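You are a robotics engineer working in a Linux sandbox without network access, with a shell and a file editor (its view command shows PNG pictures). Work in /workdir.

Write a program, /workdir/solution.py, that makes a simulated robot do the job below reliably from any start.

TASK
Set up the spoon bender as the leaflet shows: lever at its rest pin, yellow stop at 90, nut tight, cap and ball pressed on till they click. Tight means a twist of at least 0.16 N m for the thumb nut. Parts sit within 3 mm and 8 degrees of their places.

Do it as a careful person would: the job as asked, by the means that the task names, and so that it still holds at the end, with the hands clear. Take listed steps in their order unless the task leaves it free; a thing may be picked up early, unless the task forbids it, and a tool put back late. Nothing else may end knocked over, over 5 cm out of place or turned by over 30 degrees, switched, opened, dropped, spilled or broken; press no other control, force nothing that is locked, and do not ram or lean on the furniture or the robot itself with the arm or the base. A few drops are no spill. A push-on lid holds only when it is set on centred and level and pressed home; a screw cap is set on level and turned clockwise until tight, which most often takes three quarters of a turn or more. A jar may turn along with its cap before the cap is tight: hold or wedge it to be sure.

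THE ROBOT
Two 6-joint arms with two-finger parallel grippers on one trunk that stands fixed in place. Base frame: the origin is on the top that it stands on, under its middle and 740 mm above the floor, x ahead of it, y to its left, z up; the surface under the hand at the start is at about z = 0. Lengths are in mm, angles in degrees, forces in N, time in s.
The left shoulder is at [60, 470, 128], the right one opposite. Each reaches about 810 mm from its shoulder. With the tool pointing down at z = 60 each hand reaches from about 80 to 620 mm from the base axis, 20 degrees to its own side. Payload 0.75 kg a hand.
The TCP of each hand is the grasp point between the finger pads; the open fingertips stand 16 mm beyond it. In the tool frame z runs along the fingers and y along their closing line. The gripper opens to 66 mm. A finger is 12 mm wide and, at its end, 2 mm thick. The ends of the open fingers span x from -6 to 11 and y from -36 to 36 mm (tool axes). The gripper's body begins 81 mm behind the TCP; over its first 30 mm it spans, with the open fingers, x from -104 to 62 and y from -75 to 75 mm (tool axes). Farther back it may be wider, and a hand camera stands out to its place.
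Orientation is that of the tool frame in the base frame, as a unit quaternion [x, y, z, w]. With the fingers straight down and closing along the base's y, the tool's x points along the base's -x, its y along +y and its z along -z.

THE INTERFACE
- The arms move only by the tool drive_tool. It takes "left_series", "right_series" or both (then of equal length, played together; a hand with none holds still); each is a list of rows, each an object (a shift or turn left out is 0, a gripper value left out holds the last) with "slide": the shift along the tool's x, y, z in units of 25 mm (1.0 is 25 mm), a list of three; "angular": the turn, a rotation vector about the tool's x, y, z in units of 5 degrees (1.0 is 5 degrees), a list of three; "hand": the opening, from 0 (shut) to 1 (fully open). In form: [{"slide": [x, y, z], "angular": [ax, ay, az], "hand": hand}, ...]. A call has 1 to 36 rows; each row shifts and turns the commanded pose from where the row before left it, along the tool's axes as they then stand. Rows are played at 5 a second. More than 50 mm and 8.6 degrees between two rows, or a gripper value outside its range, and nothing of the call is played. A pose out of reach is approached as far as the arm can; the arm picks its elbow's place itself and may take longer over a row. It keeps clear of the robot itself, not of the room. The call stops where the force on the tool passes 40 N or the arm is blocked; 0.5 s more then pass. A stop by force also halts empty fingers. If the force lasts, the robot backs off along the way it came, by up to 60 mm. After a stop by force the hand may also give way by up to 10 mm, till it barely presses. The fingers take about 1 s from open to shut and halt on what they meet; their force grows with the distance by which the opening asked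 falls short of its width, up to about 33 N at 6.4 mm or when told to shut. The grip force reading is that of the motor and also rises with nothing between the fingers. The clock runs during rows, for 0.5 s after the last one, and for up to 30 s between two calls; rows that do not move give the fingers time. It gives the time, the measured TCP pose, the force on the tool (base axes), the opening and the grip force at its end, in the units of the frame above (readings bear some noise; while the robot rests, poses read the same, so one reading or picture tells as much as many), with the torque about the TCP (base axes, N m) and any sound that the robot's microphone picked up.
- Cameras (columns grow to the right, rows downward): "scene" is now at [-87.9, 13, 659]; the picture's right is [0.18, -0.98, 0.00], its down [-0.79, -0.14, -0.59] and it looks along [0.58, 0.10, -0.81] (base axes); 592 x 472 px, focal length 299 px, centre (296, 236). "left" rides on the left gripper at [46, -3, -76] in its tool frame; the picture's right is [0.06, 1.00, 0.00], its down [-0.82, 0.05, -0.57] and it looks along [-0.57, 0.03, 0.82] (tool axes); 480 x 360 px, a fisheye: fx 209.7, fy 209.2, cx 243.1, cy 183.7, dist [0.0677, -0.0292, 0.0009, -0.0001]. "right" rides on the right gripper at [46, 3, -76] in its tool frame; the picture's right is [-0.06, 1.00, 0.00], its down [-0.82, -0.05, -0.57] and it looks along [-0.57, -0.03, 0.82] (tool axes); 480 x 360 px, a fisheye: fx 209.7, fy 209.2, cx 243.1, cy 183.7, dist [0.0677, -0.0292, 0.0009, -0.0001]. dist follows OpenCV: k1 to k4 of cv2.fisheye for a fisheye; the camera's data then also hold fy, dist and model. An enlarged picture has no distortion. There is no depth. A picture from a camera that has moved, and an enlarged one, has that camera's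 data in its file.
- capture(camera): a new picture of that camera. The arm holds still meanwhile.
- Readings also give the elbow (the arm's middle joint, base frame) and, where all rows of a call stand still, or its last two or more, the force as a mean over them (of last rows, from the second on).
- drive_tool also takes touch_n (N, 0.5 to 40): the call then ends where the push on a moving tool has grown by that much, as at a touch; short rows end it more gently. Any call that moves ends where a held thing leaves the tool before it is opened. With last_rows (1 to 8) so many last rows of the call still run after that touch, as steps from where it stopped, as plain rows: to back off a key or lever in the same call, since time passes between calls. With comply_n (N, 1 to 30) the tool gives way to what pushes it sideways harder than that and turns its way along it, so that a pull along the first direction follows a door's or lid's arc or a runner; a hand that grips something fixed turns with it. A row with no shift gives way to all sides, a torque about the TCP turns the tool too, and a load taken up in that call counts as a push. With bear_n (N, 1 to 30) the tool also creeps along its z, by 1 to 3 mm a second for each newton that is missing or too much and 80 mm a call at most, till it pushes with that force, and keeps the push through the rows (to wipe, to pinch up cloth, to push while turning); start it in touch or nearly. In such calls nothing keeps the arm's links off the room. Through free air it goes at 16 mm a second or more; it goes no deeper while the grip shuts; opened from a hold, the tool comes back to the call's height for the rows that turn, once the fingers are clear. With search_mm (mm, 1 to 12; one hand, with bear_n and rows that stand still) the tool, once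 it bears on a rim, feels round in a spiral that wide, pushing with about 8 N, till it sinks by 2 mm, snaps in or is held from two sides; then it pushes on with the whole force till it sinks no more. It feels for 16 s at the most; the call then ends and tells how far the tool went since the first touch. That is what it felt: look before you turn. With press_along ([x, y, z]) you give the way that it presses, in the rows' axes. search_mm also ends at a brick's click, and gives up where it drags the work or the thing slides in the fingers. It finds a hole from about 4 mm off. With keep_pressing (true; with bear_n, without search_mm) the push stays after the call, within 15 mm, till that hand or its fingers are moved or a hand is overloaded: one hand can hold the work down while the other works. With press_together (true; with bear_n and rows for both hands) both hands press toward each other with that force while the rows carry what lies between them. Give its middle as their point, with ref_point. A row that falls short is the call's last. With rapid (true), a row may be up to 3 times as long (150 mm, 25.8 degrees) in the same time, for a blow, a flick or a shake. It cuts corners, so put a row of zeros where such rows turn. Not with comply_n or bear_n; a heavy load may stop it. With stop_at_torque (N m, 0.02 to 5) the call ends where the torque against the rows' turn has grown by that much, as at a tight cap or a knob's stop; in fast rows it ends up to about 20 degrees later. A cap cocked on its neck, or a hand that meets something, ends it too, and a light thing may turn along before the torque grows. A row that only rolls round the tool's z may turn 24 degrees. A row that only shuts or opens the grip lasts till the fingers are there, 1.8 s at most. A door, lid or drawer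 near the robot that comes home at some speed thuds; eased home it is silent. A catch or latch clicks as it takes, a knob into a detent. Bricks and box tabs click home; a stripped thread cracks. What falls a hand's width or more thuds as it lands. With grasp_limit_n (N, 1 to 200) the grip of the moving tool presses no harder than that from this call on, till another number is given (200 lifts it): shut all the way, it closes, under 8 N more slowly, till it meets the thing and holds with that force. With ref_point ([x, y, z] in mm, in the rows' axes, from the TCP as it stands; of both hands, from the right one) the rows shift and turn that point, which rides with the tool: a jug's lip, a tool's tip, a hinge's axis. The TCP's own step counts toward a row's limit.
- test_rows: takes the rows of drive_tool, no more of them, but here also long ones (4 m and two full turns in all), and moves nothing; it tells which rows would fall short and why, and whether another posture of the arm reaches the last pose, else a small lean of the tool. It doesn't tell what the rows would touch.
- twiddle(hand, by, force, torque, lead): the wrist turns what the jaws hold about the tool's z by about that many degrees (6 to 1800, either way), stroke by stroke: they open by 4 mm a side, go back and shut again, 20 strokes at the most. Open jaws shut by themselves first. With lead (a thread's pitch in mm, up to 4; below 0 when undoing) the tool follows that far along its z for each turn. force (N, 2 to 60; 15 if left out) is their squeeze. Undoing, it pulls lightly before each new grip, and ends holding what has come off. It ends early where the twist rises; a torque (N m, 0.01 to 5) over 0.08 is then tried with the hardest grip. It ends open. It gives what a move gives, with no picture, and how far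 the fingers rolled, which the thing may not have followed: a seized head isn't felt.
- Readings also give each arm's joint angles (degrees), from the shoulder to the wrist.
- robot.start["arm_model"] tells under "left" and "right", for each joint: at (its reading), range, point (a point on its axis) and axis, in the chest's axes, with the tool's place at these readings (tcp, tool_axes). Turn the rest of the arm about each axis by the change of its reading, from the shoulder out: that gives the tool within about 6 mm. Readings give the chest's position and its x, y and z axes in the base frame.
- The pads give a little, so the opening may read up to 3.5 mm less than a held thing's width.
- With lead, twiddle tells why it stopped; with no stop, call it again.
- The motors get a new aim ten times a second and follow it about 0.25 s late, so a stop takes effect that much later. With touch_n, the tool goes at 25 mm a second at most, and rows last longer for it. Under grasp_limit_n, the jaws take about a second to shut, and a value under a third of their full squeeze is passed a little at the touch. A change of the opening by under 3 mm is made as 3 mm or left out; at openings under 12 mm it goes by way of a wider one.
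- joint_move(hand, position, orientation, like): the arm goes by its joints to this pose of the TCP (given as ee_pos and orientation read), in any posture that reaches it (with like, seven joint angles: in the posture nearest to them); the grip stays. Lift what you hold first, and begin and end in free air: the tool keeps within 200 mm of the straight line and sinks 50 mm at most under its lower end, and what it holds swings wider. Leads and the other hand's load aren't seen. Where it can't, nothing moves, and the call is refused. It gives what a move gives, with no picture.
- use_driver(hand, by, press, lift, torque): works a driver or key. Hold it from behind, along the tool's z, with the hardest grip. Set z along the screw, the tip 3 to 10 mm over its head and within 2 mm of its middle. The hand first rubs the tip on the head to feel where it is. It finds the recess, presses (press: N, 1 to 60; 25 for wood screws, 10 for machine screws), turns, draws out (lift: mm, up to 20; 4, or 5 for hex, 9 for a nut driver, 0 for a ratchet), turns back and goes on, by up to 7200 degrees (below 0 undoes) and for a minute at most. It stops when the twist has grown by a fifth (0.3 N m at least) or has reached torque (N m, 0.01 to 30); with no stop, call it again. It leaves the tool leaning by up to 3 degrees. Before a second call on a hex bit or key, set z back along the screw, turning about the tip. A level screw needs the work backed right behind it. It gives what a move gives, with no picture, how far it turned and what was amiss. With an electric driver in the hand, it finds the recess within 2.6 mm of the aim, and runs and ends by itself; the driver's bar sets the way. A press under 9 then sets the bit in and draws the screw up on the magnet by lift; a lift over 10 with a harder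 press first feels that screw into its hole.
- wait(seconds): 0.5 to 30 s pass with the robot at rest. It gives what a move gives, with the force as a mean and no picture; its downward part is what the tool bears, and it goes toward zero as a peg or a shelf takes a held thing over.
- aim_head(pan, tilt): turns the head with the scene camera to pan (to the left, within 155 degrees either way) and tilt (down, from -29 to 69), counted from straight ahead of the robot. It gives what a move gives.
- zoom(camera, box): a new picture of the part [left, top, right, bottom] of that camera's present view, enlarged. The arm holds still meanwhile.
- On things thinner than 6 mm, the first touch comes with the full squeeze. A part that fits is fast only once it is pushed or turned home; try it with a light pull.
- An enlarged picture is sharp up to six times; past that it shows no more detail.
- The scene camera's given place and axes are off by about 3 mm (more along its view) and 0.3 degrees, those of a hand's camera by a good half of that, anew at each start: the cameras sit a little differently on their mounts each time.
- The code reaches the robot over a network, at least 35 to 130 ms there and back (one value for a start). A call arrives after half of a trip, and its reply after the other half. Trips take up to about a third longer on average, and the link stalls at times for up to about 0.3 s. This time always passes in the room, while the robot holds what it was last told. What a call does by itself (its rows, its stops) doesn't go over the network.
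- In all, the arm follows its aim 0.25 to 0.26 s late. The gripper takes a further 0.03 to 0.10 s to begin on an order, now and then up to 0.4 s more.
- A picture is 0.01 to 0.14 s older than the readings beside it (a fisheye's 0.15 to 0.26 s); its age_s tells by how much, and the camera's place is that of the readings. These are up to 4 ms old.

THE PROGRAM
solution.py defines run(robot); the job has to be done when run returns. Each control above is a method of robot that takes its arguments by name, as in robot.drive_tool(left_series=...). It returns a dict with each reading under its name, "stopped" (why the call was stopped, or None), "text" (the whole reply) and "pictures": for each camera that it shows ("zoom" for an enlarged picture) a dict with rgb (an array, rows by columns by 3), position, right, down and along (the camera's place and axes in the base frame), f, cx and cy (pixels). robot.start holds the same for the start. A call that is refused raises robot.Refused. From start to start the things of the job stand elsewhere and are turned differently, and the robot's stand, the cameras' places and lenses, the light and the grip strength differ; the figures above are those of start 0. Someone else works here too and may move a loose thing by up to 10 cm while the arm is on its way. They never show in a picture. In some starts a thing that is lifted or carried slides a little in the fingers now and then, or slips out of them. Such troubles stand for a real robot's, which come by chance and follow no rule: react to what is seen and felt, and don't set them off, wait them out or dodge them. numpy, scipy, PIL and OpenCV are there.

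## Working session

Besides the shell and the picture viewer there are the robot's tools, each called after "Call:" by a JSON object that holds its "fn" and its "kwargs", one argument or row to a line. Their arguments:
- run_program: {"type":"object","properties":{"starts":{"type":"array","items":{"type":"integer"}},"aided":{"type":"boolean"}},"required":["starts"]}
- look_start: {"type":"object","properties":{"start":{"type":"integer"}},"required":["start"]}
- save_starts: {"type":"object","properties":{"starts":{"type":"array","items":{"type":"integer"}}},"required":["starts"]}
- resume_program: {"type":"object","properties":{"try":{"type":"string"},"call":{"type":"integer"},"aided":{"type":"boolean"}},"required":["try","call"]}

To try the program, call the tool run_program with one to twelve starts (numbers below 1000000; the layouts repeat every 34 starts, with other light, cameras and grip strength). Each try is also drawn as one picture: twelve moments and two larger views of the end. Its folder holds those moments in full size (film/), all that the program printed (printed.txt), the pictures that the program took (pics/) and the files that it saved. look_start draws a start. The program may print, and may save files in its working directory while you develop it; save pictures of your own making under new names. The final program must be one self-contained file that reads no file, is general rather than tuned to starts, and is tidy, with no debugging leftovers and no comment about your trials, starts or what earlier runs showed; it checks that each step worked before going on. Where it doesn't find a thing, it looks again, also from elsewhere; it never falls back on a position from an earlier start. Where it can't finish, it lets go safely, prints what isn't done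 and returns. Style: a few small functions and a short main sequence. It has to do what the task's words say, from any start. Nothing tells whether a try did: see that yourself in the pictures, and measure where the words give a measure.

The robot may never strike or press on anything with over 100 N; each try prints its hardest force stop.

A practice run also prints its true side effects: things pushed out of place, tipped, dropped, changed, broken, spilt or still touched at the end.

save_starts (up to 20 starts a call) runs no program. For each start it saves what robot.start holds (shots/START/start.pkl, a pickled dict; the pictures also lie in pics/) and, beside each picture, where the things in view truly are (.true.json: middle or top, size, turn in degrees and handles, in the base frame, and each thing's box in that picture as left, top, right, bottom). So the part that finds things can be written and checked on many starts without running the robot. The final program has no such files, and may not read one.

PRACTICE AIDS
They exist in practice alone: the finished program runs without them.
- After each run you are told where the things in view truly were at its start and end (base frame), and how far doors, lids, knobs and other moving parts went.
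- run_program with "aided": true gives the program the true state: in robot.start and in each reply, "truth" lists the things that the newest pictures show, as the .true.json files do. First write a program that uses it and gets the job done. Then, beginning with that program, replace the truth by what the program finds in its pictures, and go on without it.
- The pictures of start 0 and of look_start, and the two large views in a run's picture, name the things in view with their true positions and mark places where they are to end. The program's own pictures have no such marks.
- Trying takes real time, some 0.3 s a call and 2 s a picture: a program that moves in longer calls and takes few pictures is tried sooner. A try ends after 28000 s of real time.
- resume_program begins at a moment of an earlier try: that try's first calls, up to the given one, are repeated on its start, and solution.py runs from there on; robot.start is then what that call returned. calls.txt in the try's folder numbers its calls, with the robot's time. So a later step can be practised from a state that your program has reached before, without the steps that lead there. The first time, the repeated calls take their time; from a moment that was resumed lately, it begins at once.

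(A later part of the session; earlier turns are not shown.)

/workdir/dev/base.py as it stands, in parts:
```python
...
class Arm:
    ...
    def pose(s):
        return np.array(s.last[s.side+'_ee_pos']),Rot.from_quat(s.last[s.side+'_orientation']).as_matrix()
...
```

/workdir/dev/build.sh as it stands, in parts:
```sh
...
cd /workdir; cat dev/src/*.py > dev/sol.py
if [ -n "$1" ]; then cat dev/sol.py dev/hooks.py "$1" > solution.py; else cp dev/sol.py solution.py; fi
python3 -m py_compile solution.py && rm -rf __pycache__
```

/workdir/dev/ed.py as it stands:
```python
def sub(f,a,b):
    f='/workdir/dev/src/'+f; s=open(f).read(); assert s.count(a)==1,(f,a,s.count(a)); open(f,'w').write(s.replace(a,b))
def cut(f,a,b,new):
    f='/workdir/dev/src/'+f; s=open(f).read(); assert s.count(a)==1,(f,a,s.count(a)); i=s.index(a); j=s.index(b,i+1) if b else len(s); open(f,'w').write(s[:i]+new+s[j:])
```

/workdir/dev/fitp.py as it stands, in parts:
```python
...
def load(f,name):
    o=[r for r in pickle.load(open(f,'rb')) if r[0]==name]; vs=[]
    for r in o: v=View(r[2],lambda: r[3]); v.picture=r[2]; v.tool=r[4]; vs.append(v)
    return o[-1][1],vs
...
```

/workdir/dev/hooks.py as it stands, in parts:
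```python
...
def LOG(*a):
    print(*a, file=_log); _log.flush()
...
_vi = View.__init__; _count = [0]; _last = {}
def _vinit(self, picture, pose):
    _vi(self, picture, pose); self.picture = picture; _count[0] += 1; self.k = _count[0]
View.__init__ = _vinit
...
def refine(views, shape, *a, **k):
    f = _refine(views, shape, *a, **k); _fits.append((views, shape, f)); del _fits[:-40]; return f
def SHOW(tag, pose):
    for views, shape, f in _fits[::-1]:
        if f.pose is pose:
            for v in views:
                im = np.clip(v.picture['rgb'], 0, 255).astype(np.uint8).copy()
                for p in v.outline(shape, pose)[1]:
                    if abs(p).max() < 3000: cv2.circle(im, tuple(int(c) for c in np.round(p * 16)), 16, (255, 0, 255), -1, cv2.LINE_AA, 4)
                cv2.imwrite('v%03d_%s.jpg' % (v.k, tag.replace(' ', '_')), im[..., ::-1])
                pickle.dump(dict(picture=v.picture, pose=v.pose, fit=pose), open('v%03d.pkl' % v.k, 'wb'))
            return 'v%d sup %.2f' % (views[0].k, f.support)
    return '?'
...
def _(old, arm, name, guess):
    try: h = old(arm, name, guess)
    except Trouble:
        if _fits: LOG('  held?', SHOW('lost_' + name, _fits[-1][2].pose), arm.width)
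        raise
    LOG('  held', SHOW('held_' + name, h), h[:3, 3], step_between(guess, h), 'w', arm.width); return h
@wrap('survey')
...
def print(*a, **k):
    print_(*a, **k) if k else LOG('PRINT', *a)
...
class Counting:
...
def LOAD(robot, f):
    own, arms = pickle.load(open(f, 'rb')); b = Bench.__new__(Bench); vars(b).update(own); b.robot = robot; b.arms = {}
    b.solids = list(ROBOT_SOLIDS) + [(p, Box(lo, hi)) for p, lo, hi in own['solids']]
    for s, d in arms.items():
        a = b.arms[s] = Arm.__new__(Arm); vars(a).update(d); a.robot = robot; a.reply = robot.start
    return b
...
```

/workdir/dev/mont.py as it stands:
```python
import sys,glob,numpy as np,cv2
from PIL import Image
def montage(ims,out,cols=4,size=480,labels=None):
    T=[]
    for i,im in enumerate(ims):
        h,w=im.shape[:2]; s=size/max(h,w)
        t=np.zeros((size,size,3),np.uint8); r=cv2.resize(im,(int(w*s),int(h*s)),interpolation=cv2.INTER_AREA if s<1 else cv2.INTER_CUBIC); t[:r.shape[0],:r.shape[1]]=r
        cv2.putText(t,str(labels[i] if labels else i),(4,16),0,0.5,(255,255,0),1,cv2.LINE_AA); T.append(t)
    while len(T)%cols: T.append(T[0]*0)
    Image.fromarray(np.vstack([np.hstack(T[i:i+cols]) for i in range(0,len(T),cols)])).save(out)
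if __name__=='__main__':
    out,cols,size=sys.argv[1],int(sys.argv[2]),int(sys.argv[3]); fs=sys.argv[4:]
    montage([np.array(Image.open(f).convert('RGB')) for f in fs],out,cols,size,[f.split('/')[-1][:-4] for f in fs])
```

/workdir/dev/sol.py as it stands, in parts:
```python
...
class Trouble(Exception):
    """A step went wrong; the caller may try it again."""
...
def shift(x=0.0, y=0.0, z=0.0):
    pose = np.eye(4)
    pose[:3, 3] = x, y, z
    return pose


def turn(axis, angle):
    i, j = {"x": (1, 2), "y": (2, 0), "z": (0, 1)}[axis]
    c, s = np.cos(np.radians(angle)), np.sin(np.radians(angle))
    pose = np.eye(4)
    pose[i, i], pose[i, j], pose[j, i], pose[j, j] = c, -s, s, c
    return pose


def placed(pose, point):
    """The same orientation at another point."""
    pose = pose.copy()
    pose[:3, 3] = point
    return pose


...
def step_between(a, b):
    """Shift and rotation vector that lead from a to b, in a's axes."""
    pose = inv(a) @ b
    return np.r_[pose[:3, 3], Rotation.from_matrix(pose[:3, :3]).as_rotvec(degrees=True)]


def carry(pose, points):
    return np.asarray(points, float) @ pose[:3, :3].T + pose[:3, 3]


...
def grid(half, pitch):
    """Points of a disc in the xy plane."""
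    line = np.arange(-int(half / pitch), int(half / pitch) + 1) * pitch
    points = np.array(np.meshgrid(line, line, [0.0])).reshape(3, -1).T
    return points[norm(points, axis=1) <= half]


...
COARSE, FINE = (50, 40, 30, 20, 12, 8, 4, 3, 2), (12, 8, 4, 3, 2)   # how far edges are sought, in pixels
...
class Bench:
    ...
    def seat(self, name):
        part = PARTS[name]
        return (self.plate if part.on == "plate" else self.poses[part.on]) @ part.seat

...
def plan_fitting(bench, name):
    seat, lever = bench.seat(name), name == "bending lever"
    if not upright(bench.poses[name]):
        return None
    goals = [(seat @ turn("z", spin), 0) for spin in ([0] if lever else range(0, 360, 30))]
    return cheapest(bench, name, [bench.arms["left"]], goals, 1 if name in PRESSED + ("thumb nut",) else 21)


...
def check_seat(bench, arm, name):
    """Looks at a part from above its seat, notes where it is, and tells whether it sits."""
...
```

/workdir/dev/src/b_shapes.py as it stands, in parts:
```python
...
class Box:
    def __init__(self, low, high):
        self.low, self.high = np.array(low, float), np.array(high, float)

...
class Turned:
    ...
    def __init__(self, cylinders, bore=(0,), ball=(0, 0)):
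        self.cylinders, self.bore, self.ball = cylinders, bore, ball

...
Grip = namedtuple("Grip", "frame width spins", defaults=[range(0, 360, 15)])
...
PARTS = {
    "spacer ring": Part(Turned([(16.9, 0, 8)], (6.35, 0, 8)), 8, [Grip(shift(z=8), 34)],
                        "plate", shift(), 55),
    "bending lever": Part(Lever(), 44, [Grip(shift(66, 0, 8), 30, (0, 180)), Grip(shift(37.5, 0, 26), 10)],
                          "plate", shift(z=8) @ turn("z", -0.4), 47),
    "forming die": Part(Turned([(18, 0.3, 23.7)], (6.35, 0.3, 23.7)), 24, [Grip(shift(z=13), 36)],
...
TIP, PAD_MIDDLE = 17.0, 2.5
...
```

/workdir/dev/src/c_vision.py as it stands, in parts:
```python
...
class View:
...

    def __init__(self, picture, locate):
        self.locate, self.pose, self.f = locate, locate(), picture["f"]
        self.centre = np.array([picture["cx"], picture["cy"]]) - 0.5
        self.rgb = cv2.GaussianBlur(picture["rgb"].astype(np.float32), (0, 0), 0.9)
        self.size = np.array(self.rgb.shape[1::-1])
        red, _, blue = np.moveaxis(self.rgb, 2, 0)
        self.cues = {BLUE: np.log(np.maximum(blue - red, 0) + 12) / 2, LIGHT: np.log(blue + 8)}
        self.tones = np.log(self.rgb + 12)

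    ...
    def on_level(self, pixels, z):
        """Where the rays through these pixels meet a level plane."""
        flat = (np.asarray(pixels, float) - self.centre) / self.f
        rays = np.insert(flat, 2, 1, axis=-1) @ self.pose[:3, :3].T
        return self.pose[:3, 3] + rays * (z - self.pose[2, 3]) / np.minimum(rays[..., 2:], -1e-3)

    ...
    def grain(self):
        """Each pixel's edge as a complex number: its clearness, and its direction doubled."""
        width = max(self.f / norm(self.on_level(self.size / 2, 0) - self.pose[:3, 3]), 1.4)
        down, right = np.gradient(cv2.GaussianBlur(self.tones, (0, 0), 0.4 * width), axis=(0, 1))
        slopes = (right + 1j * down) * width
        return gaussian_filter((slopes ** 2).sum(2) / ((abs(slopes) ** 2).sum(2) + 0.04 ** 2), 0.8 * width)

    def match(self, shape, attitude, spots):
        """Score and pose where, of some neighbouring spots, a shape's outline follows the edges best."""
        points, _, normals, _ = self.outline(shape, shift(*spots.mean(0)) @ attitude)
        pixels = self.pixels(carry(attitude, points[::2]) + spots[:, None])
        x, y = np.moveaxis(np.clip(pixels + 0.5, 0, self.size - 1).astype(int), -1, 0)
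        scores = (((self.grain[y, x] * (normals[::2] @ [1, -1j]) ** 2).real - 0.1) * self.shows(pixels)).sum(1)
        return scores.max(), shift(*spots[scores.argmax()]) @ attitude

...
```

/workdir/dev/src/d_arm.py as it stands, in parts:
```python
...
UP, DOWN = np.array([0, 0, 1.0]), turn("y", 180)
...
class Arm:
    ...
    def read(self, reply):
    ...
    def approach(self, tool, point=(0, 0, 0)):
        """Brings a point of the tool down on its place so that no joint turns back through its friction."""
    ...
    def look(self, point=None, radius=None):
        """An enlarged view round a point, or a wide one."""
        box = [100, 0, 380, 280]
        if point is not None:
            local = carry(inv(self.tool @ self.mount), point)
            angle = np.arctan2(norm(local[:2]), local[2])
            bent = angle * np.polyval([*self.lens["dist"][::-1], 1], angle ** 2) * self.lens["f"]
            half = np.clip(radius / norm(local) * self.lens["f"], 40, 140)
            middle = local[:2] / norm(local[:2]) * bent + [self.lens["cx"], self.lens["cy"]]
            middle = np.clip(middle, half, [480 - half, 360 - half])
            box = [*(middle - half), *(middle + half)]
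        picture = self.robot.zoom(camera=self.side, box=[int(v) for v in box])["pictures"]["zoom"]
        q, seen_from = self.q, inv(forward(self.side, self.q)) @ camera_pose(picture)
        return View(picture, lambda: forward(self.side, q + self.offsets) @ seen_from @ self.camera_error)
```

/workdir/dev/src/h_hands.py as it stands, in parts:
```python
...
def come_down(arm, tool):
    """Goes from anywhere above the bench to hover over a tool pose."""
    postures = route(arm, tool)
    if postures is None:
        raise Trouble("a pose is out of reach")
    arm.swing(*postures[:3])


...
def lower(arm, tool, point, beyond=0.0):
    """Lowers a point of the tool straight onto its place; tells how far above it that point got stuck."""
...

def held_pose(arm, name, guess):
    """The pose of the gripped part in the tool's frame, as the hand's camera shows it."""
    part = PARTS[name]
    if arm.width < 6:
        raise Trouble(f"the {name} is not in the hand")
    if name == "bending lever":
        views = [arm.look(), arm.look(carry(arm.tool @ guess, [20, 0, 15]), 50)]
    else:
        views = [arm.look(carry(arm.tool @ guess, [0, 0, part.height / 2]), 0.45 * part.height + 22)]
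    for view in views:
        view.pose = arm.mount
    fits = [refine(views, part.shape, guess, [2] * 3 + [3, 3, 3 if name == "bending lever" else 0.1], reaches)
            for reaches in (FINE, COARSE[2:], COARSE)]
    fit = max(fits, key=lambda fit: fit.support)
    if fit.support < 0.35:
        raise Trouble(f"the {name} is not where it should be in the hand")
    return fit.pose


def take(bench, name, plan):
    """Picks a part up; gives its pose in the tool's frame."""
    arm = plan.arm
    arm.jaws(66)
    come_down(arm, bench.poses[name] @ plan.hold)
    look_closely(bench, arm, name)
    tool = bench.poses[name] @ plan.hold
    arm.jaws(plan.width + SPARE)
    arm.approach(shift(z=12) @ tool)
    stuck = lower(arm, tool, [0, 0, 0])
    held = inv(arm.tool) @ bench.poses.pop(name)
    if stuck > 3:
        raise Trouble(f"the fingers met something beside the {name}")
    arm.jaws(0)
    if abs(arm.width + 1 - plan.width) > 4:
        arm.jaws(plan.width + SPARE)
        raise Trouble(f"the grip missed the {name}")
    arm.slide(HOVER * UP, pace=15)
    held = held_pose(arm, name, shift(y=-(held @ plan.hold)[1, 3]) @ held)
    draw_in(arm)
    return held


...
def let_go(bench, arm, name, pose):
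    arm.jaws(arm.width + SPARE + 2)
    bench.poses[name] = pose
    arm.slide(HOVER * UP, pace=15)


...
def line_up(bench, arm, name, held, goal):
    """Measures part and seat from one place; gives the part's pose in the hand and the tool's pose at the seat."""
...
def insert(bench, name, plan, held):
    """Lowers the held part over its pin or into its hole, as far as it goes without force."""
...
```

```bash
cd /workdir; cut -c1-220 runs/017_start10/log.txt | grep -v '^survey\|^cal' | tail -28; echo ------; cut -c1-260 runs/017_start1/log.txt | grep -v '^survey\|^cal\|^left_\|^right_\|^chest' | head -75
```

```text
  close v21 sup 0.88
  moved [-0.22 -1.12  0.63] [-0.01  0.05  0.16]
  held v22 sup 0.84 [-66.2    0.4   14.98] [-1.06 -0.96 -0.4  -0.49 -0.45  0.11] w 29.8
PRINT the arm met something: stopped in row 8 (left hand): the held thing left the tool; the commanded pose is now the measured one
PRINT the bending lever is not found
PRINT the bending lever is not found
PRINT the bending lever is not found
PRINT the bending lever is not found
PRINT the bending lever is not found
ile "solution.py", line 1162, in run
    mount(bench, name)
    ~~~~~^^^^^^^^^^^^^
  File "solution.py", line 1192, in <lambda>
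    old = globals()[fn]; globals()[fn] = lambda *a, **k: g(old, *a, **k)
                                                         ~^^^^^^^^^^^^^^
  File "solution.py", line 1247, in _
    SAVE(b, name); old(b, name)
                   ~~~^^^^^^^^^
  File "solution.py", line 1192, in <lambda>
    old = globals()[fn]; globals()[fn] = lambda *a, **k: g(old, *a, **k)
                                                         ~^^^^^^^^^^^^^^
  File "solution.py", line 1223, in _
    LOG('==', name, 't', b.arms['left'].reply['time_s']); old(b, name)
                                                          ~~~^^^^^^^^^
  File "solution.py", line 1154, in mount
    raise Trouble(f"the {name} could not be fitted")
<run_path>.Trouble: the bending lever could not be fitted

------
state 29 spacer ring
== spacer ring t 29.6
 take left w 34 slant 0 tilt 0 to [326.33 180.7   30.  ] 0
  close v15 sup 0.77
  moved [-0.24 -0.23 -3.36] [-0.01  0.01 -0.  ]
  held v16 sup 0.64 [ 2.71  0.2  18.3 ] [ 0.66 -0.1   2.92  0.17 -0.67  0.  ] w 32.1
  held v17 sup 0.72 [ 3.03  0.12 17.6 ] [ 0.29  0.16  0.7   0.24  0.1  -0.  ] w 32.1
entry [-0.17  0.34 58.45] [-0.02  0.83 -0.04]
stuck 0.4705678538608602 [ 0.85 -0.66  0.47] [0.2, -1.8, 15.1] 32.1 
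  close v20 sup 0.75
seat [-0.12  1.13 -0.09 -0.03  0.02 -0.  ]
state 74 bending lever
== bending lever t 127.4
 take left w 10 slant 0 tilt 0 to [326.33 180.7   38.  ] 0
  close v21 sup 0.89
  moved [-0.68  0.2   0.19] [0.03 0.01 0.08]
  held v22 sup 0.38 [41.25  1.15 36.95] [-0.9   0.19 -0.75  0.55 -0.25 -0.17] w 9.5
  held v24 sup 0.41 [41.1   1.39 36.39] [ 0.14  0.26  0.55 -0.04  1.13 -0.16] w 9.5
entry [-0.32 -0.77 49.31] [ 0.88  1.26 -0.21]
  held v28 sup 0.42 [41.11  1.58 36.09] [-0.02  0.2   0.3  -0.51  0.96 -0.86] w 9.5
shoulder [ 3.85  2.14 32.97] [ 0.85 -1.   -1.1 ]
  held v30 sup 0.45 [41.52  1.99 35.46] [-0.45  0.41  0.6   0.61  0.89 -0.31] w 9.5
shoulder [ 1.91 -0.5  34.1 ] [ 0.66  0.51 -0.49]
  held v32 sup 0.39 [41.95  2.25 35.19] [-0.45  0.25  0.24 -0.31  0.6  -0.66] w 9.5
shoulder [ 1.94 -0.7  34.14] [-0.26  0.54 -0.58]
  held v34 sup 0.42 [42.88  2.16 36.06] [-0.87 -0.15 -0.93 -0.19  2.25  0.04] w 9.5
shoulder [ 1.37 -0.6  32.5 ] [-0.33  2.17 -0.21]
PRINT the lever does not pass the post's shoulder
 take left w 30 slant 0 tilt 0 to [326.33 180.7   38.  ] 0
  close v38 sup 0.81
  moved [-1.14 -0.28  1.29] [-0.04 -0.08  0.21]
  held v39 sup 0.91 [69.52  0.14 17.08] [ 1.11 -0.34 -0.34  0.05 -1.11  0.48] w 29.6
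  held v41 sup 0.91 [69.48  0.15 17.11] [ 0.03  0.01 -0.03  0.02 -0.   -0.  ] w 29.6
entry [-0.08  0.52 50.33] [ 0.95  1.33 -0.08]
  held v45 sup 0.45 [69.45  0.57 17.01] [ 0.03  0.43  0.09  0.46 -0.25  0.46] w 29.6
shoulder [-0.11 -0.44 25.21] [ 0.95 -1.    0.56]
stuck 17.913408600538595 [ 1.05 -0.26 17.91] [-1.4, 2.2, 13.3] 29.6 
search  
stuck 16.156479636057327 [ 1.06 -0.43 16.16] [-2.0, 6.3, 16.0] 29.6 
search  
stuck 13.757216828433315 [ 2.29 -0.72 13.76] [-5.4, 1.6, 17.4] 29.6 
search  
  held v47 sup 0.47 [68.7   0.23 16.38] [ 0.75 -0.35  0.64 -0.47  1.72 -0.33] w 29.6
entry [ 0.16 -0.09 49.77] [ 0.14  0.23 -0.01]
  held v51 sup 0.53 [68.82  0.44 14.81] [-0.17  0.21  1.57  1.11  3.48 -0.19] w 29.6
shoulder [-0.8  -0.27 26.6 ] [ 0.85  3.71 -0.15]
stuck 19.346012704571763 [ 0.83  0.37 19.35] [0.4, 0.8, 10.6] 29.6 
search  
stuck 17.554234377843137 [ 1.32 -0.27 17.55] [-1.9, 4.8, 16.0] 29.6 
search  
stuck 16.52232396838265 [ 2.42 -0.44 16.52] [-7.1, 4.1, 16.4] 29.8 
search  
  held v53 sup 0.93 [67.43 -0.3  19.49] [ 1.82 -0.82 -4.52 -1.18 -7.06  0.49] w 29.6
entry [ 0.09 -0.26 49.74] [0.22 0.02 0.48]
  held v57 sup 0.43 [66.5   0.41 16.8 ] [ 1.02  0.7   2.67  0.16  1.19 -0.22] w 29.6
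shoulder [-0.16 -0.5  27.67] [0.1  1.54 0.2 ]
stuck 25.538415599166328 [ 0.67 -0.19 25.54] [-0.9, -2.0, 4.5] 29.6 
search  
stuck 19.05998798166125 [ 3.12  0.82 19.06] [-2.3, 1.2, 15.2] 29.6 
search  
stuck 17.769433639233263 [ 2.79  0.73 17.77] [1.4, -3.0, 12.0] 29.6 
search  
  held? v59 sup 0.33 29.6
PRINT the bending lever is not where it should be in the hand
 take left w 30 slant 0 tilt 0 to [326.33 180.7   38.  ] 0
  close v63 sup 0.82
  moved [-1.14  1.15 -1.76] [-0.07 -0.01  0.22]
  held v64 sup 0.91 [66.43  0.28 18.09] [ 1.52  0.12  1.58 -0.05 -1.25  0.06] w 29.6
  held v66 sup 0.92 [67.27  0.22 18.46] [-0.85 -0.06 -0.36 -0.04  3.25  0.02] w 29.6
entry [ 0.76  0.2  48.2 ] [ 0.7   0.72 -0.41]
  held v70 sup 0.43 [67.86  0.73 18.13] [-0.6   0.5   0.3   1.17  2.99 -0.28] w 29.6
shoulder [-0.27 -0.26 25.93] [ 1.68  2.28 -0.71]
stuck 15.849435407473322 [ 0.91  0.81 15.85] [-3.8, 6.4, 19.8] 29.6 
search  
stuck 14.345581288294504 [ 1.43  0.67 14.35] [-1.0, 4.0, 17.8] 29.6 
```

```bash
cd /workdir; cut -c1-400 runs/017_start1/log.txt | grep -v '^survey\|^cal\|^left_\|^right_\|^chest' | tail -n +76 | grep -v "^  \|^search" | cut -c1-330 | head -60; cd runs/017_start1; python3 ../../dev/mont.py ../../view/m.png 4 400 v042*.jpg v046*.jpg v048*.jpg v054*.jpg v060*.jpg v029*.jpg v035*.jpg $(ls ../017_start10/pics/*zoom.png | tail -5 | head -1)
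```

```text
stuck 12.66886277563016 [ 1.33  0.3  12.67] [-1.9, 1.3, 17.2] 29.6 
entry [-0.05  0.06 49.4 ] [-0.15  0.08 -0.09]
PRINT the bending lever is not where it should be in the hand
 take left w 30 slant 0 tilt 0 to [326.33 180.7   38.  ] 0
PRINT the fingers met something beside the bending lever
 take left w 30 slant 0 tilt 0 to [326.33 180.7   38.  ] 0
entry [ 0.15 -0.04 50.25] [ 1.12  0.98 -0.21]
shoulder [-0.09 -0.57 26.69] [ 0.7   2.55 -0.77]
stuck 17.999072094987525 [ 1.28 -0.84 18.  ] [-3.2, 3.1, 20.6] 29.6 
stuck 16.39283227950981 [ 1.42 -0.78 16.39] [3.3, -7.8, 10.2] 29.6 
stuck 16.61382971115635 [-0.03 -1.76 16.61] [4.1, 5.1, 13.7] 29.8 
entry [-0.08 -0.05 49.48] [-0.04  0.14 -0.2 ]
shoulder [ 0.71 -1.36 30.01] [0.59 0.68 0.63]
stuck 19.36242882187443 [ 0.   -3.84 19.36] [-3.2, 1.4, 21.2] 29.6 
stuck 19.545513313866266 [ 0.38 -3.53 19.55] [-0.8, 1.0, 16.0] 29.6 
stuck 18.20559751593244 [-0.51 -3.52 18.21] [2.7, -5.1, 10.8] 29.6 
entry [ 0.56 -0.7  49.82] [ 0.3   0.3  -0.21]
shoulder [ 1.86 -1.41 27.93] [-0.99 -1.84  2.19]
stuck 17.375880789906006 [ 0.47 -5.51 17.38] [-1.7, 1.0, 20.5] 29.6 
stuck 16.851508788836313 [ 0.8  -5.53 16.85] [-2.1, 0.3, 18.6] 29.6 
stuck 16.357126966140093 [ 0.88 -5.25 16.36] [-3.2, 2.0, 18.2] 29.6 
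entry [-0.57  0.23 49.01] [-0.13 -0.2   0.04]
shoulder [ 1.22  0.31 28.32] [-0.38 -1.45  0.28]
stuck 26.13388191461246 [ 1.25 -3.38 26.13] [-1.0, -2.2, 10.2] 29.6 
stopped in row 2 (left hand): it sank and bears again, or is held from two sides; the commanded pose is now the measured one
stuck 18.039428702013147 [-0.42 -4.16 18.04] [-1.3, 1.4, 12.3] 29.6 
stuck 16.913091173093136 [-0.7  -4.21 16.91] [-3.9, 4.9, 18.7] 29.6 
PRINT the bending lever does not go in
 take left w 30 slant 0 tilt 0 to [326.33 180.7   38.  ] 0
entry [-0.31  0.21 49.87] [0.82 0.99 0.1 ]
shoulder [-0.07 -0.51 26.65] [ 1.04 -0.11  0.56]
stuck 22.67440307064829 [ 0.79 -0.71 22.67] [-2.7, 2.8, 14.9] 29.6 
stuck 20.468128456613925 [ 1.45 -0.93 20.47] [-1.3, 1.4, 18.4] 29.6 
stuck 18.9928031873211 [ 2.65 -1.39 18.99] [-6.1, -0.7, 15.5] 29.8 
entry [ 0.27  0.74 49.2 ] [0.69 0.83 0.8 ]
shoulder [ 0.33  0.28 27.79] [ 0.62  1.5  -0.1 ]
stuck -0.17796710581185948 [ 0.2   0.15 -0.18] [1.7, -0.4, 5.5] 29.6 
seat [-0.16 -0.06  0.   -0.07 -0.14 -0.26]
state 558 forming die
== forming die t 1216.0
 take left w 36 slant 0 tilt 0 to [326.33 180.7   48.  ] 0
entry [ 0.63 -0.27 40.2 ] [0.56 0.44 0.31]
stuck 0.011671702197240563 [ 1.34 -1.11  0.01] [1.3, -2.7, 14.2] 35.1 
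seat [ 0.48  0.32 -0.2  -0.05 -0.04  0.  ]
state 594 thumb nut
== thumb nut t 1265.7
 take left w 31 slant 0 tilt 0 to [326.33 180.7   72.  ] 0
entry [ 0.74  0.44 15.98] [ 0.17 -0.06  0.29]
stuck 9.603872582444694 [ 0.86 -0.45  9.6 ] [-3.3, 1.7, 18.8] 30.2 
time_s: 1389.1
head pan, tilt: [15.0, 54.9]
fingers rolled: 261.0
strokes: 5 {'stopped': None, 'time_s': 1389.1, 'chest position': [0.0, -0.1, 127.9], 'chest axes': [[1.0, 0.0, 0.0], [0.0, 1.0, 0.0], [0.0, 0.0, 1.0]], 'head pan, tilt': [15.0, 54.9], 'fingers rolled': 261.0, 'strokes': 5} [-0.57 -1.55 42.42]
time_s: 1476.7
head pan, tilt: [15.0, 54.9]
fingers rolled: 123.0
strokes: 5
stopped: the twist at the wrist rose to the torque asked for {'stopped': 'the twist at the wrist rose to the torque asked for', 'time_s': 1476.7, 'chest position': [0.0, -0.1, 127.9], 'chest axes': [[1.0, 0.0, 0.0], [0.0, 1.0, 0.0], [0.0, 0.0, 1.0]], 'head pan, tilt': [15.0, 54.9], 'fingers rolled': 123.0, 'strokes': 5} [ 1.07 -
seat [ 0.31  0.9   9.78  0.   -0.01 -0.  ]
 take left w 31 slant 0 tilt 0 to [326.33 180.7   72.  ] 0
```

View /workdir/view/m.png

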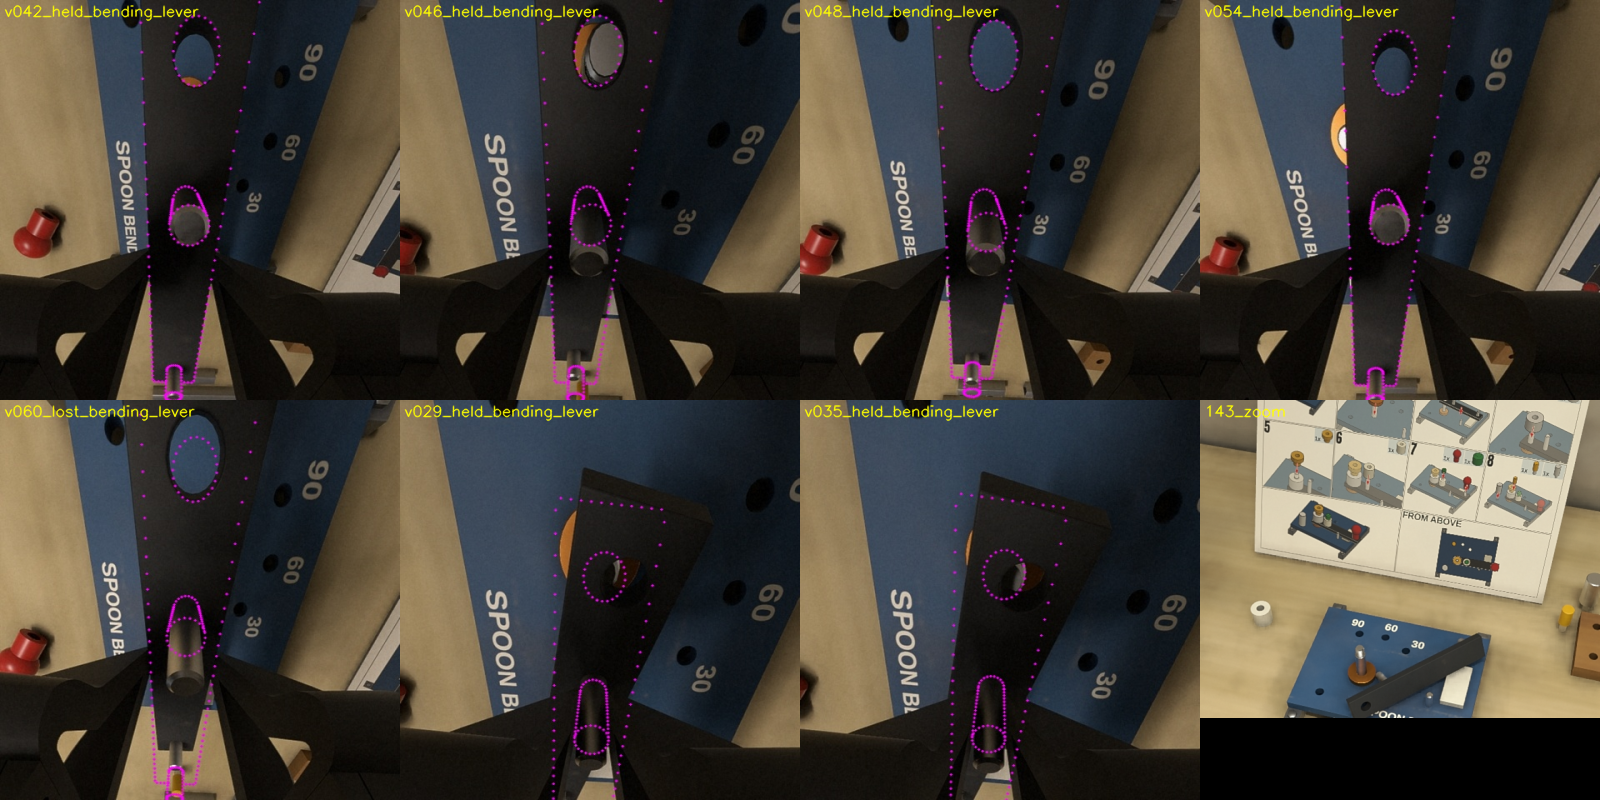

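```bash
cd /workdir/runs/017_start1; grep -n -A14 "^seat \[ 0.31" log.txt | cut -c1-200 | head -30; ls v*.jpg | tail -12 | tr '\n' ' '; python3 - <<'E'
import pickle,numpy as np,cv2,glob
from PIL import Image
ims=[]
for k in (46,52,58):
    d=pickle.load(open('v%03d.pkl'%k,'rb')); ims.append(cv2.resize(d['picture']['rgb'][0:150,165:315],(400,400),interpolation=cv2.INTER_CUBIC))
fs=sorted(glob.glob('v*nut.jpg'))
ims+=[cv2.resize(np.array(Image.open(f)),(400,400)) for f in fs[1:6]]
while len(ims)<8: ims.append(ims[0]*0)
Image.fromarray(np.vstack([np.hstack(ims[:4]),np.hstack(ims[4:8])])).save('../../view/m.png'); print(fs)
E
```

```text
231:seat [ 0.31  0.9   9.78  0.   -0.01 -0.  ]
232- take left w 31 slant 0 tilt 0 to [326.33 180.7   72.  ] 0
233-  close v140 sup 0.69
234-  moved [-0.73  1.08 -1.17] [-0.01 -0.    0.  ]
235-  held? v140 sup 0.66 0.0
236-PRINT the thumb nut is not in the hand
237-survey {'handle': (195, 100, 11, 80), 'cap': (148, -59, 0, 0), 'angle': (342, -97, -1, 0), 'nut': (363, 195, 30, 0), 'roller': (238, 410, 0, 0), 'stop': (586, -71, -1, 0)} 15639
238- take left w 31 slant 0 tilt 0 to [326.33 180.7   72.  ] 0
239-  close v143 sup 0.41
240-PRINT the thumb nut is not where it was seen
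241-survey {'handle': (195, 100, 11, 80), 'cap': (148, -59, 0, 0), 'angle': (342, -97, -1, 0), 'nut': (388, 206, 38, 63), 'roller': (238, 410, 0, 0), 'stop': (586, -71, -1, 0)} 15763
242- take left w 31 slant 40 tilt 23 to [240. -35.   0.] 0
243-  close v146 sup 0.23
244-PRINT the thumb nut is not where it was seen
245-survey {'handle': (195, 100, 11, 80), 'cap': (148, -59, 0, 0), 'angle': (342, -97, -1, 0), 'nut': (388, 206, 38, 63), 'roller': (238, 410, 0, 0), 'stop': (586, -71, -1, 0)} 15758
v133_close_forming_die.jpg v134_close_thumb_nut.jpg v135_held_thumb_nut.jpg v136_held_thumb_nut.jpg v139_close_thumb_nut.jpg v140_close_thumb_nut.jpg v140_lost_thumb_nut.jpg v143_close_thumb_nut.jpg v146_close_thumb_nut.jpg v149_close_thumb_nut.jpg v152_close_thumb_nut.jpg v155_close_thumb_nut.jpg ['v134_close_thumb_nut.jpg', 'v135_held_thumb_nut.jpg', 'v136_held_thumb_nut.jpg', 'v139_close_thumb_nut.jpg', 'v140_close_thumb_nut.jpg', 'v140_lost_thumb_nut.jpg', 'v143_close_thumb_nut.jpg', 'v146_close_thumb_nut.jpg', 'v149_close_thumb_nut.jpg', 'v152_close_thumb_nut.jpg', 'v155_close_thumb_nut.jpg']
```

View /workdir/view/m.png

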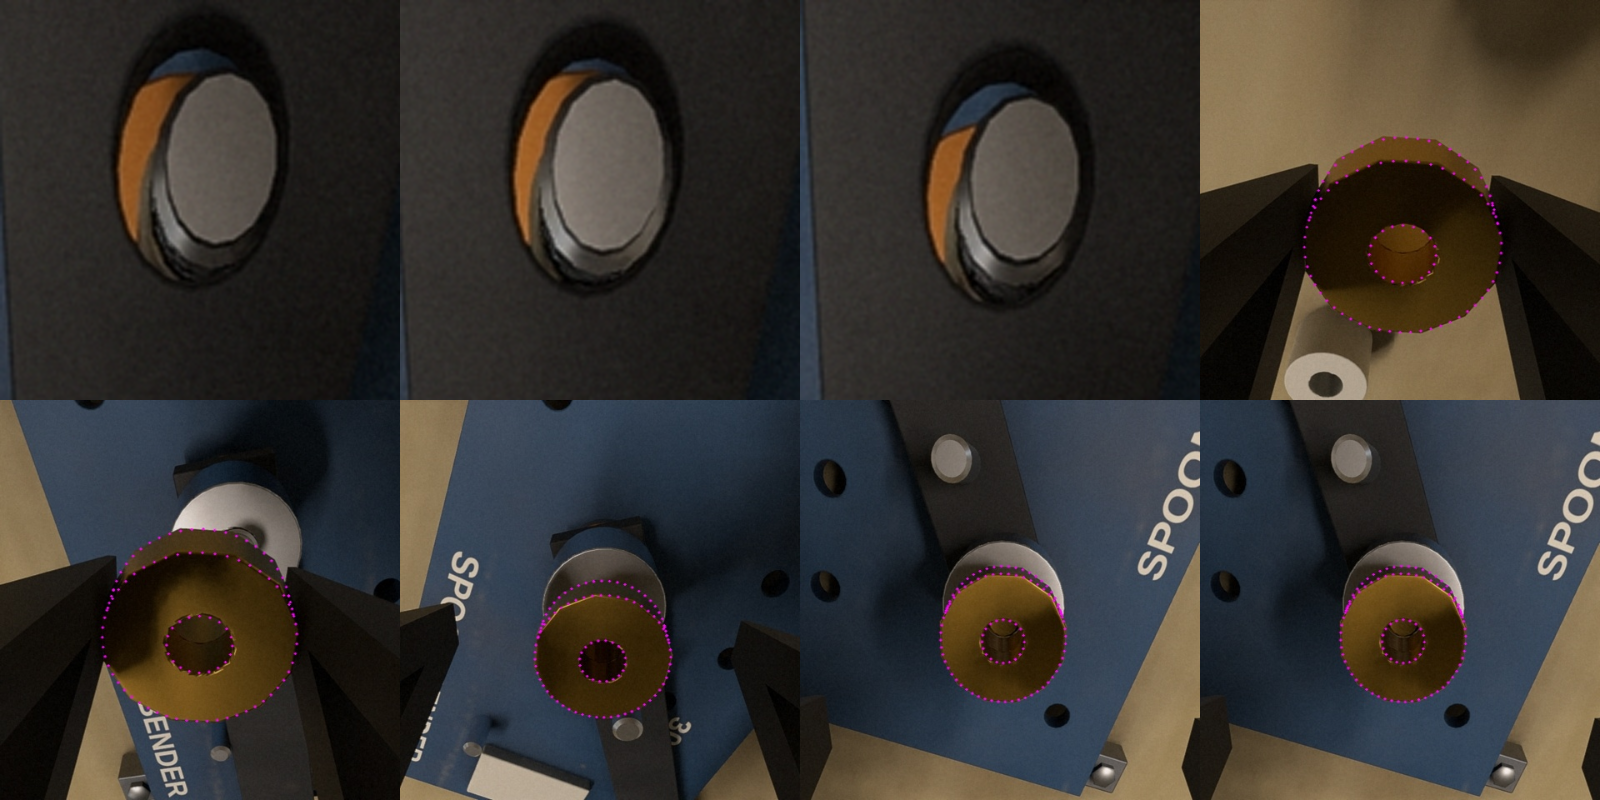

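```bash
cd /workdir; python3 - <<'E'
import sys; sys.path.insert(0,'dev')
from ed import *
sub('c_vision.py','''    def __init__(self, picture, locate):
        self.locate, self.pose, self.f = locate, locate(), picture["f"]
''','''    def __init__(self, picture, locate, depth=750):
        self.locate, self.pose, self.f, self.depth = locate, locate(), picture["f"], depth
''')
sub('c_vision.py','''max(self.f / norm(self.on_level(self.size / 2, 0) - self.pose[:3, 3]), 1.4)''','''max(self.f / self.depth, 1.4)''')
sub('d_arm.py','box = [100, 0, 380, 280]\n','box, local = [100, 0, 380, 280], 130 * UP\n')
sub('d_arm.py','@ seen_from @ self.camera_error)','@ seen_from @ self.camera_error, local[2])')
sub('b_shapes.py','[Grip(shift(66, 0, 8), 30, (0, 180)), Grip(shift(37.5, 0, 26), 10)]','[Grip(shift(37.5, 0, 19.5), 10, (90, 270))]')
cut('h_hands.py','def held_pose','def take','''def held_pose(arm, name, guess):
    """The pose of the gripped part in the tool's frame, where it may have slid or pivoted."""
    part, lever = PARTS[name], name == "bending lever"
    if not arm.holding:
        raise Trouble(f"the {name} is not in the hand")
    tool, pad = arm.tool, shift(PAD_MIDDLE, 0, TIP - 7)
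    view = arm.look(carry(tool @ guess, [37, 0, 10] if lever else [0, 0, part.height / 2]),
                    70 if lever else 0.45 * part.height + 25)
    slides = grid(5, 0.7)[:, [0, 2, 1]] @ tool[:3, :3].T
    poses = [tool @ pad @ turn("x", roll) @ turn("y", pitch) @ inv(pad) @ guess
             for roll in (range(-10, 11, 2) if lever else [0]) for pitch in range(-15, 16, 3)]
    guesses = sorted((view.match(part.shape, placed(pose, 0), pose[:3, 3] + slides) for pose in poses),
                     key=lambda guess: -guess[0])
    fits = [refine([view], part.shape, tool @ guess, [2, 2, 2, 4, 4, 4 if lever else 0.01], FINE, start)
            for start in [tool @ guess] + [pose for _, pose in guesses[:3]]]
    fit = max(fits, key=lambda fit: fit.support)
    if fit.support < 0.45:
        raise Trouble(f"the {name} is not where it should be in the hand")
    return inv(tool) @ fit.pose


''')
s=open('dev/hooks.py').read()
s=s.replace("def _vinit(self, picture, pose):\n    _vi(self, picture, pose)","def _vinit(self, picture, *a):\n    _vi(self, picture, *a)").replace("if f.pose is pose:","if np.allclose(f.pose, pose):").replace("SHOW('held_' + name, h)","SHOW('held_' + name, arm.tool @ h)")
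open('dev/hooks.py','w').write(s)
E
cat > dev/x1.py <<'E'
def run(robot):
    b=LOAD(Counting(robot),'/workdir/runs/017_start1/state_74.pkl'); name='bending lever'
    plan=plan_fitting(b,name); arm=plan.arm; held=take(b,name,plan)
    come_down(arm, shift(z=47 - 25) @ plan.goal @ inv(held))
    held,tool=line_up(b,arm,name,held,plan.goal); foot=held[:3,3]
    arm.approach(shift(z=49.5) @ tool, foot)
    LOG("entry", carry(arm.tool, foot) - carry(tool, foot), step_between(arm.tool, tool)[3:])
    for z in (37,31,25,12):
        s=lower(arm,shift(z=z)@tool,foot); LOG(z,s,carry(arm.tool, foot) - carry(tool, foot),arm.reply['left_ft_force'],arm.width); held_pose(arm,name,held)
    s=lower(arm,tool,foot,3); LOG(s,arm.reply['left_ft_force']);  held_pose(arm,name,held)
    let_go(b,arm,name,b.seat(name)); check_seat(b,arm,name)
E
dev/build.sh dev/x1.py
```

```text
(no output)
```

Call:
{"fn": "resume_program", "kwargs": {
  "try": "017_start1",
  "call": 74,
  "aided": true
}}

```text
start 1: the program ran to its end; ended at 176 s after 41 calls; force stops 0; side effects: none; picture: runs/018_start1/film.png
truly, at the start (base frame, mm): spacer ring middle [182.0, 179.0, 4.0], turned 57.0 degrees; bending lever middle [344.0, 2.0, 22.0], turned 5.0 degrees; forming die middle [389.0, 391.0, 12.0], turned -175.0 degrees; roller middle [239.0, 410.0, 12.0], turned 82.0 degrees; tall stop middle [577.0, -72.0, 33.0], turned -97.0 degrees; angle stop middle [338.0, -98.0, 21.0], turned 88.0 degrees; thumb nut middle [245.0, 494.0, 12.0], turned 178.0 degrees; push cap middle [145.0, -58.0, 8.0], turned 172.0 degrees; ball handle middle [179.0, 81.0, 15.0], turned 116.0 degrees; leaflet middle [624.0, -490.0, 133.0], turned -90.0 degrees; long tube middle [380.0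, -290.0, 10.0], turned 0.0 degrees; clamp bar middle [370.0, -690.0, 6.0], turned -90.0 degrees; long tube middle [400.0, -230.0, 10.0], turned 0.0 degrees; locating stop middle [442.0, -757.0, 29.0], turned -90.0 degrees; locating stop middle [498.0, -757.0, 29.0], turned -90.0 degrees; short tube middle [360.0, -170.0, 10.0], turned 0.0 degrees
truly, at the end (base frame, mm): spacer ring middle [325.0, 180.0, 34.0], turned 180.0 degrees; bending lever middle [322.0, 109.0, 73.0], turned -93.0 degrees; forming die middle [389.0, 391.0, 12.0], turned -175.0 degrees; roller middle [239.0, 410.0, 12.0], turned 82.0 degrees; tall stop middle [577.0, -72.0, 33.0], turned -97.0 degrees; angle stop middle [338.0, -98.0, 21.0], turned 88.0 degrees; thumb nut middle [245.0, 494.0, 12.0], turned 178.0 degrees; push cap middle [145.0, -58.0, 8.0], turned 172.0 degrees; ball handle middle [179.0, 81.0, 15.0], turned 116.0 degrees; long tube middle [380.0, -290.0, 10.0], turned 0.0 degrees; leaflet middle [609.0, 208.0, 133.0], turned -88.0 degrees; long tube middle [400.0, -230.0, 10.0], turned 0.0 degrees; short stop rack middle [552.0, -69.0, 10.0], turned -97.0 degrees; short tube middle [360.0, -170.0, 10.0], turned 0.0 degrees; leaflet middle [624.0, -490.0, 133.0], turned -90.0 degrees; clamp bar middle [370.0, -690.0, 6.0], turned -90.0 degrees
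```

```bash
cd /workdir/runs/018_start1; cut -c1-200 log.txt; python3 ../../dev/mont.py ../../view/m.png 4 400 $(ls v*held*.jpg v*lost*.jpg 2>/dev/null| head -8)
```

```text
 take left w 10 slant 0 tilt 0 to [326.33 180.7   38.  ] 0
  close v1 sup 0.80
  moved [-0.42 -0.44 -0.28] [-0.04 -0.03  0.29]
  held v2 sup 0.84 [  2.48 -37.76  28.07] [-0.09 -0.45  1.05 -1.28 -0.18 -0.83] w 9.3
  held v3 sup 0.46 [  3.55 -37.78  27.82] [-0.05  1.07  0.27 -0.99 -0.47  0.68] w 9.3
entry [-0.77 -0.67 49.67] [-0.03 -0.2  -0.07]
37 2.66068409924101 [-0.22 -0.63 39.66] [-1.8, -1.2, 2.2] 9.7
  held v6 sup 0.47 [  2.27 -36.57  28.91] [ 1.23 -1.23 -1.13  0.53 -2.33 -0.36] w 9.7
31 3.96650357444976 [ 1.15 -2.33 34.97] [1.1, -3.6, 9.7] 10.8
  held v7 sup 0.53 [  3.59 -38.56  26.61] [-0.78 -0.    1.21 -0.69  2.37 -2.11] w 10.8
25 -4.008597108821164 [ 1.12  0.71 20.99] [-0.2, 0.6, -2.7] 9.3
  held v8 sup 0.47 [  1.16 -37.75  27.45] [ 0.07 -2.4   0.3  -1.54 -0.16  1.58] w 9.3
12 7.058805645006913 [ 2.2   0.15 19.06] [-0.2, 1.2, 4.8] 9.3
  held v9 sup 0.51 [  2.17 -38.23  27.04] [-0.42 -1.41  0.74 -2.82  1.66 -1.87] w 9.3
18.022905251788515 [-2.2, 3.3, 17.7]
  held v10 sup 0.58 [  1.86 -37.83  27.74] [-0.02 -1.7   0.03 -6.36  0.31 -2.62] w 9.3
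  close v11 sup 0.59
seat [-0.28  0.74 15.51 -0.03  0.01 -2.51]
```

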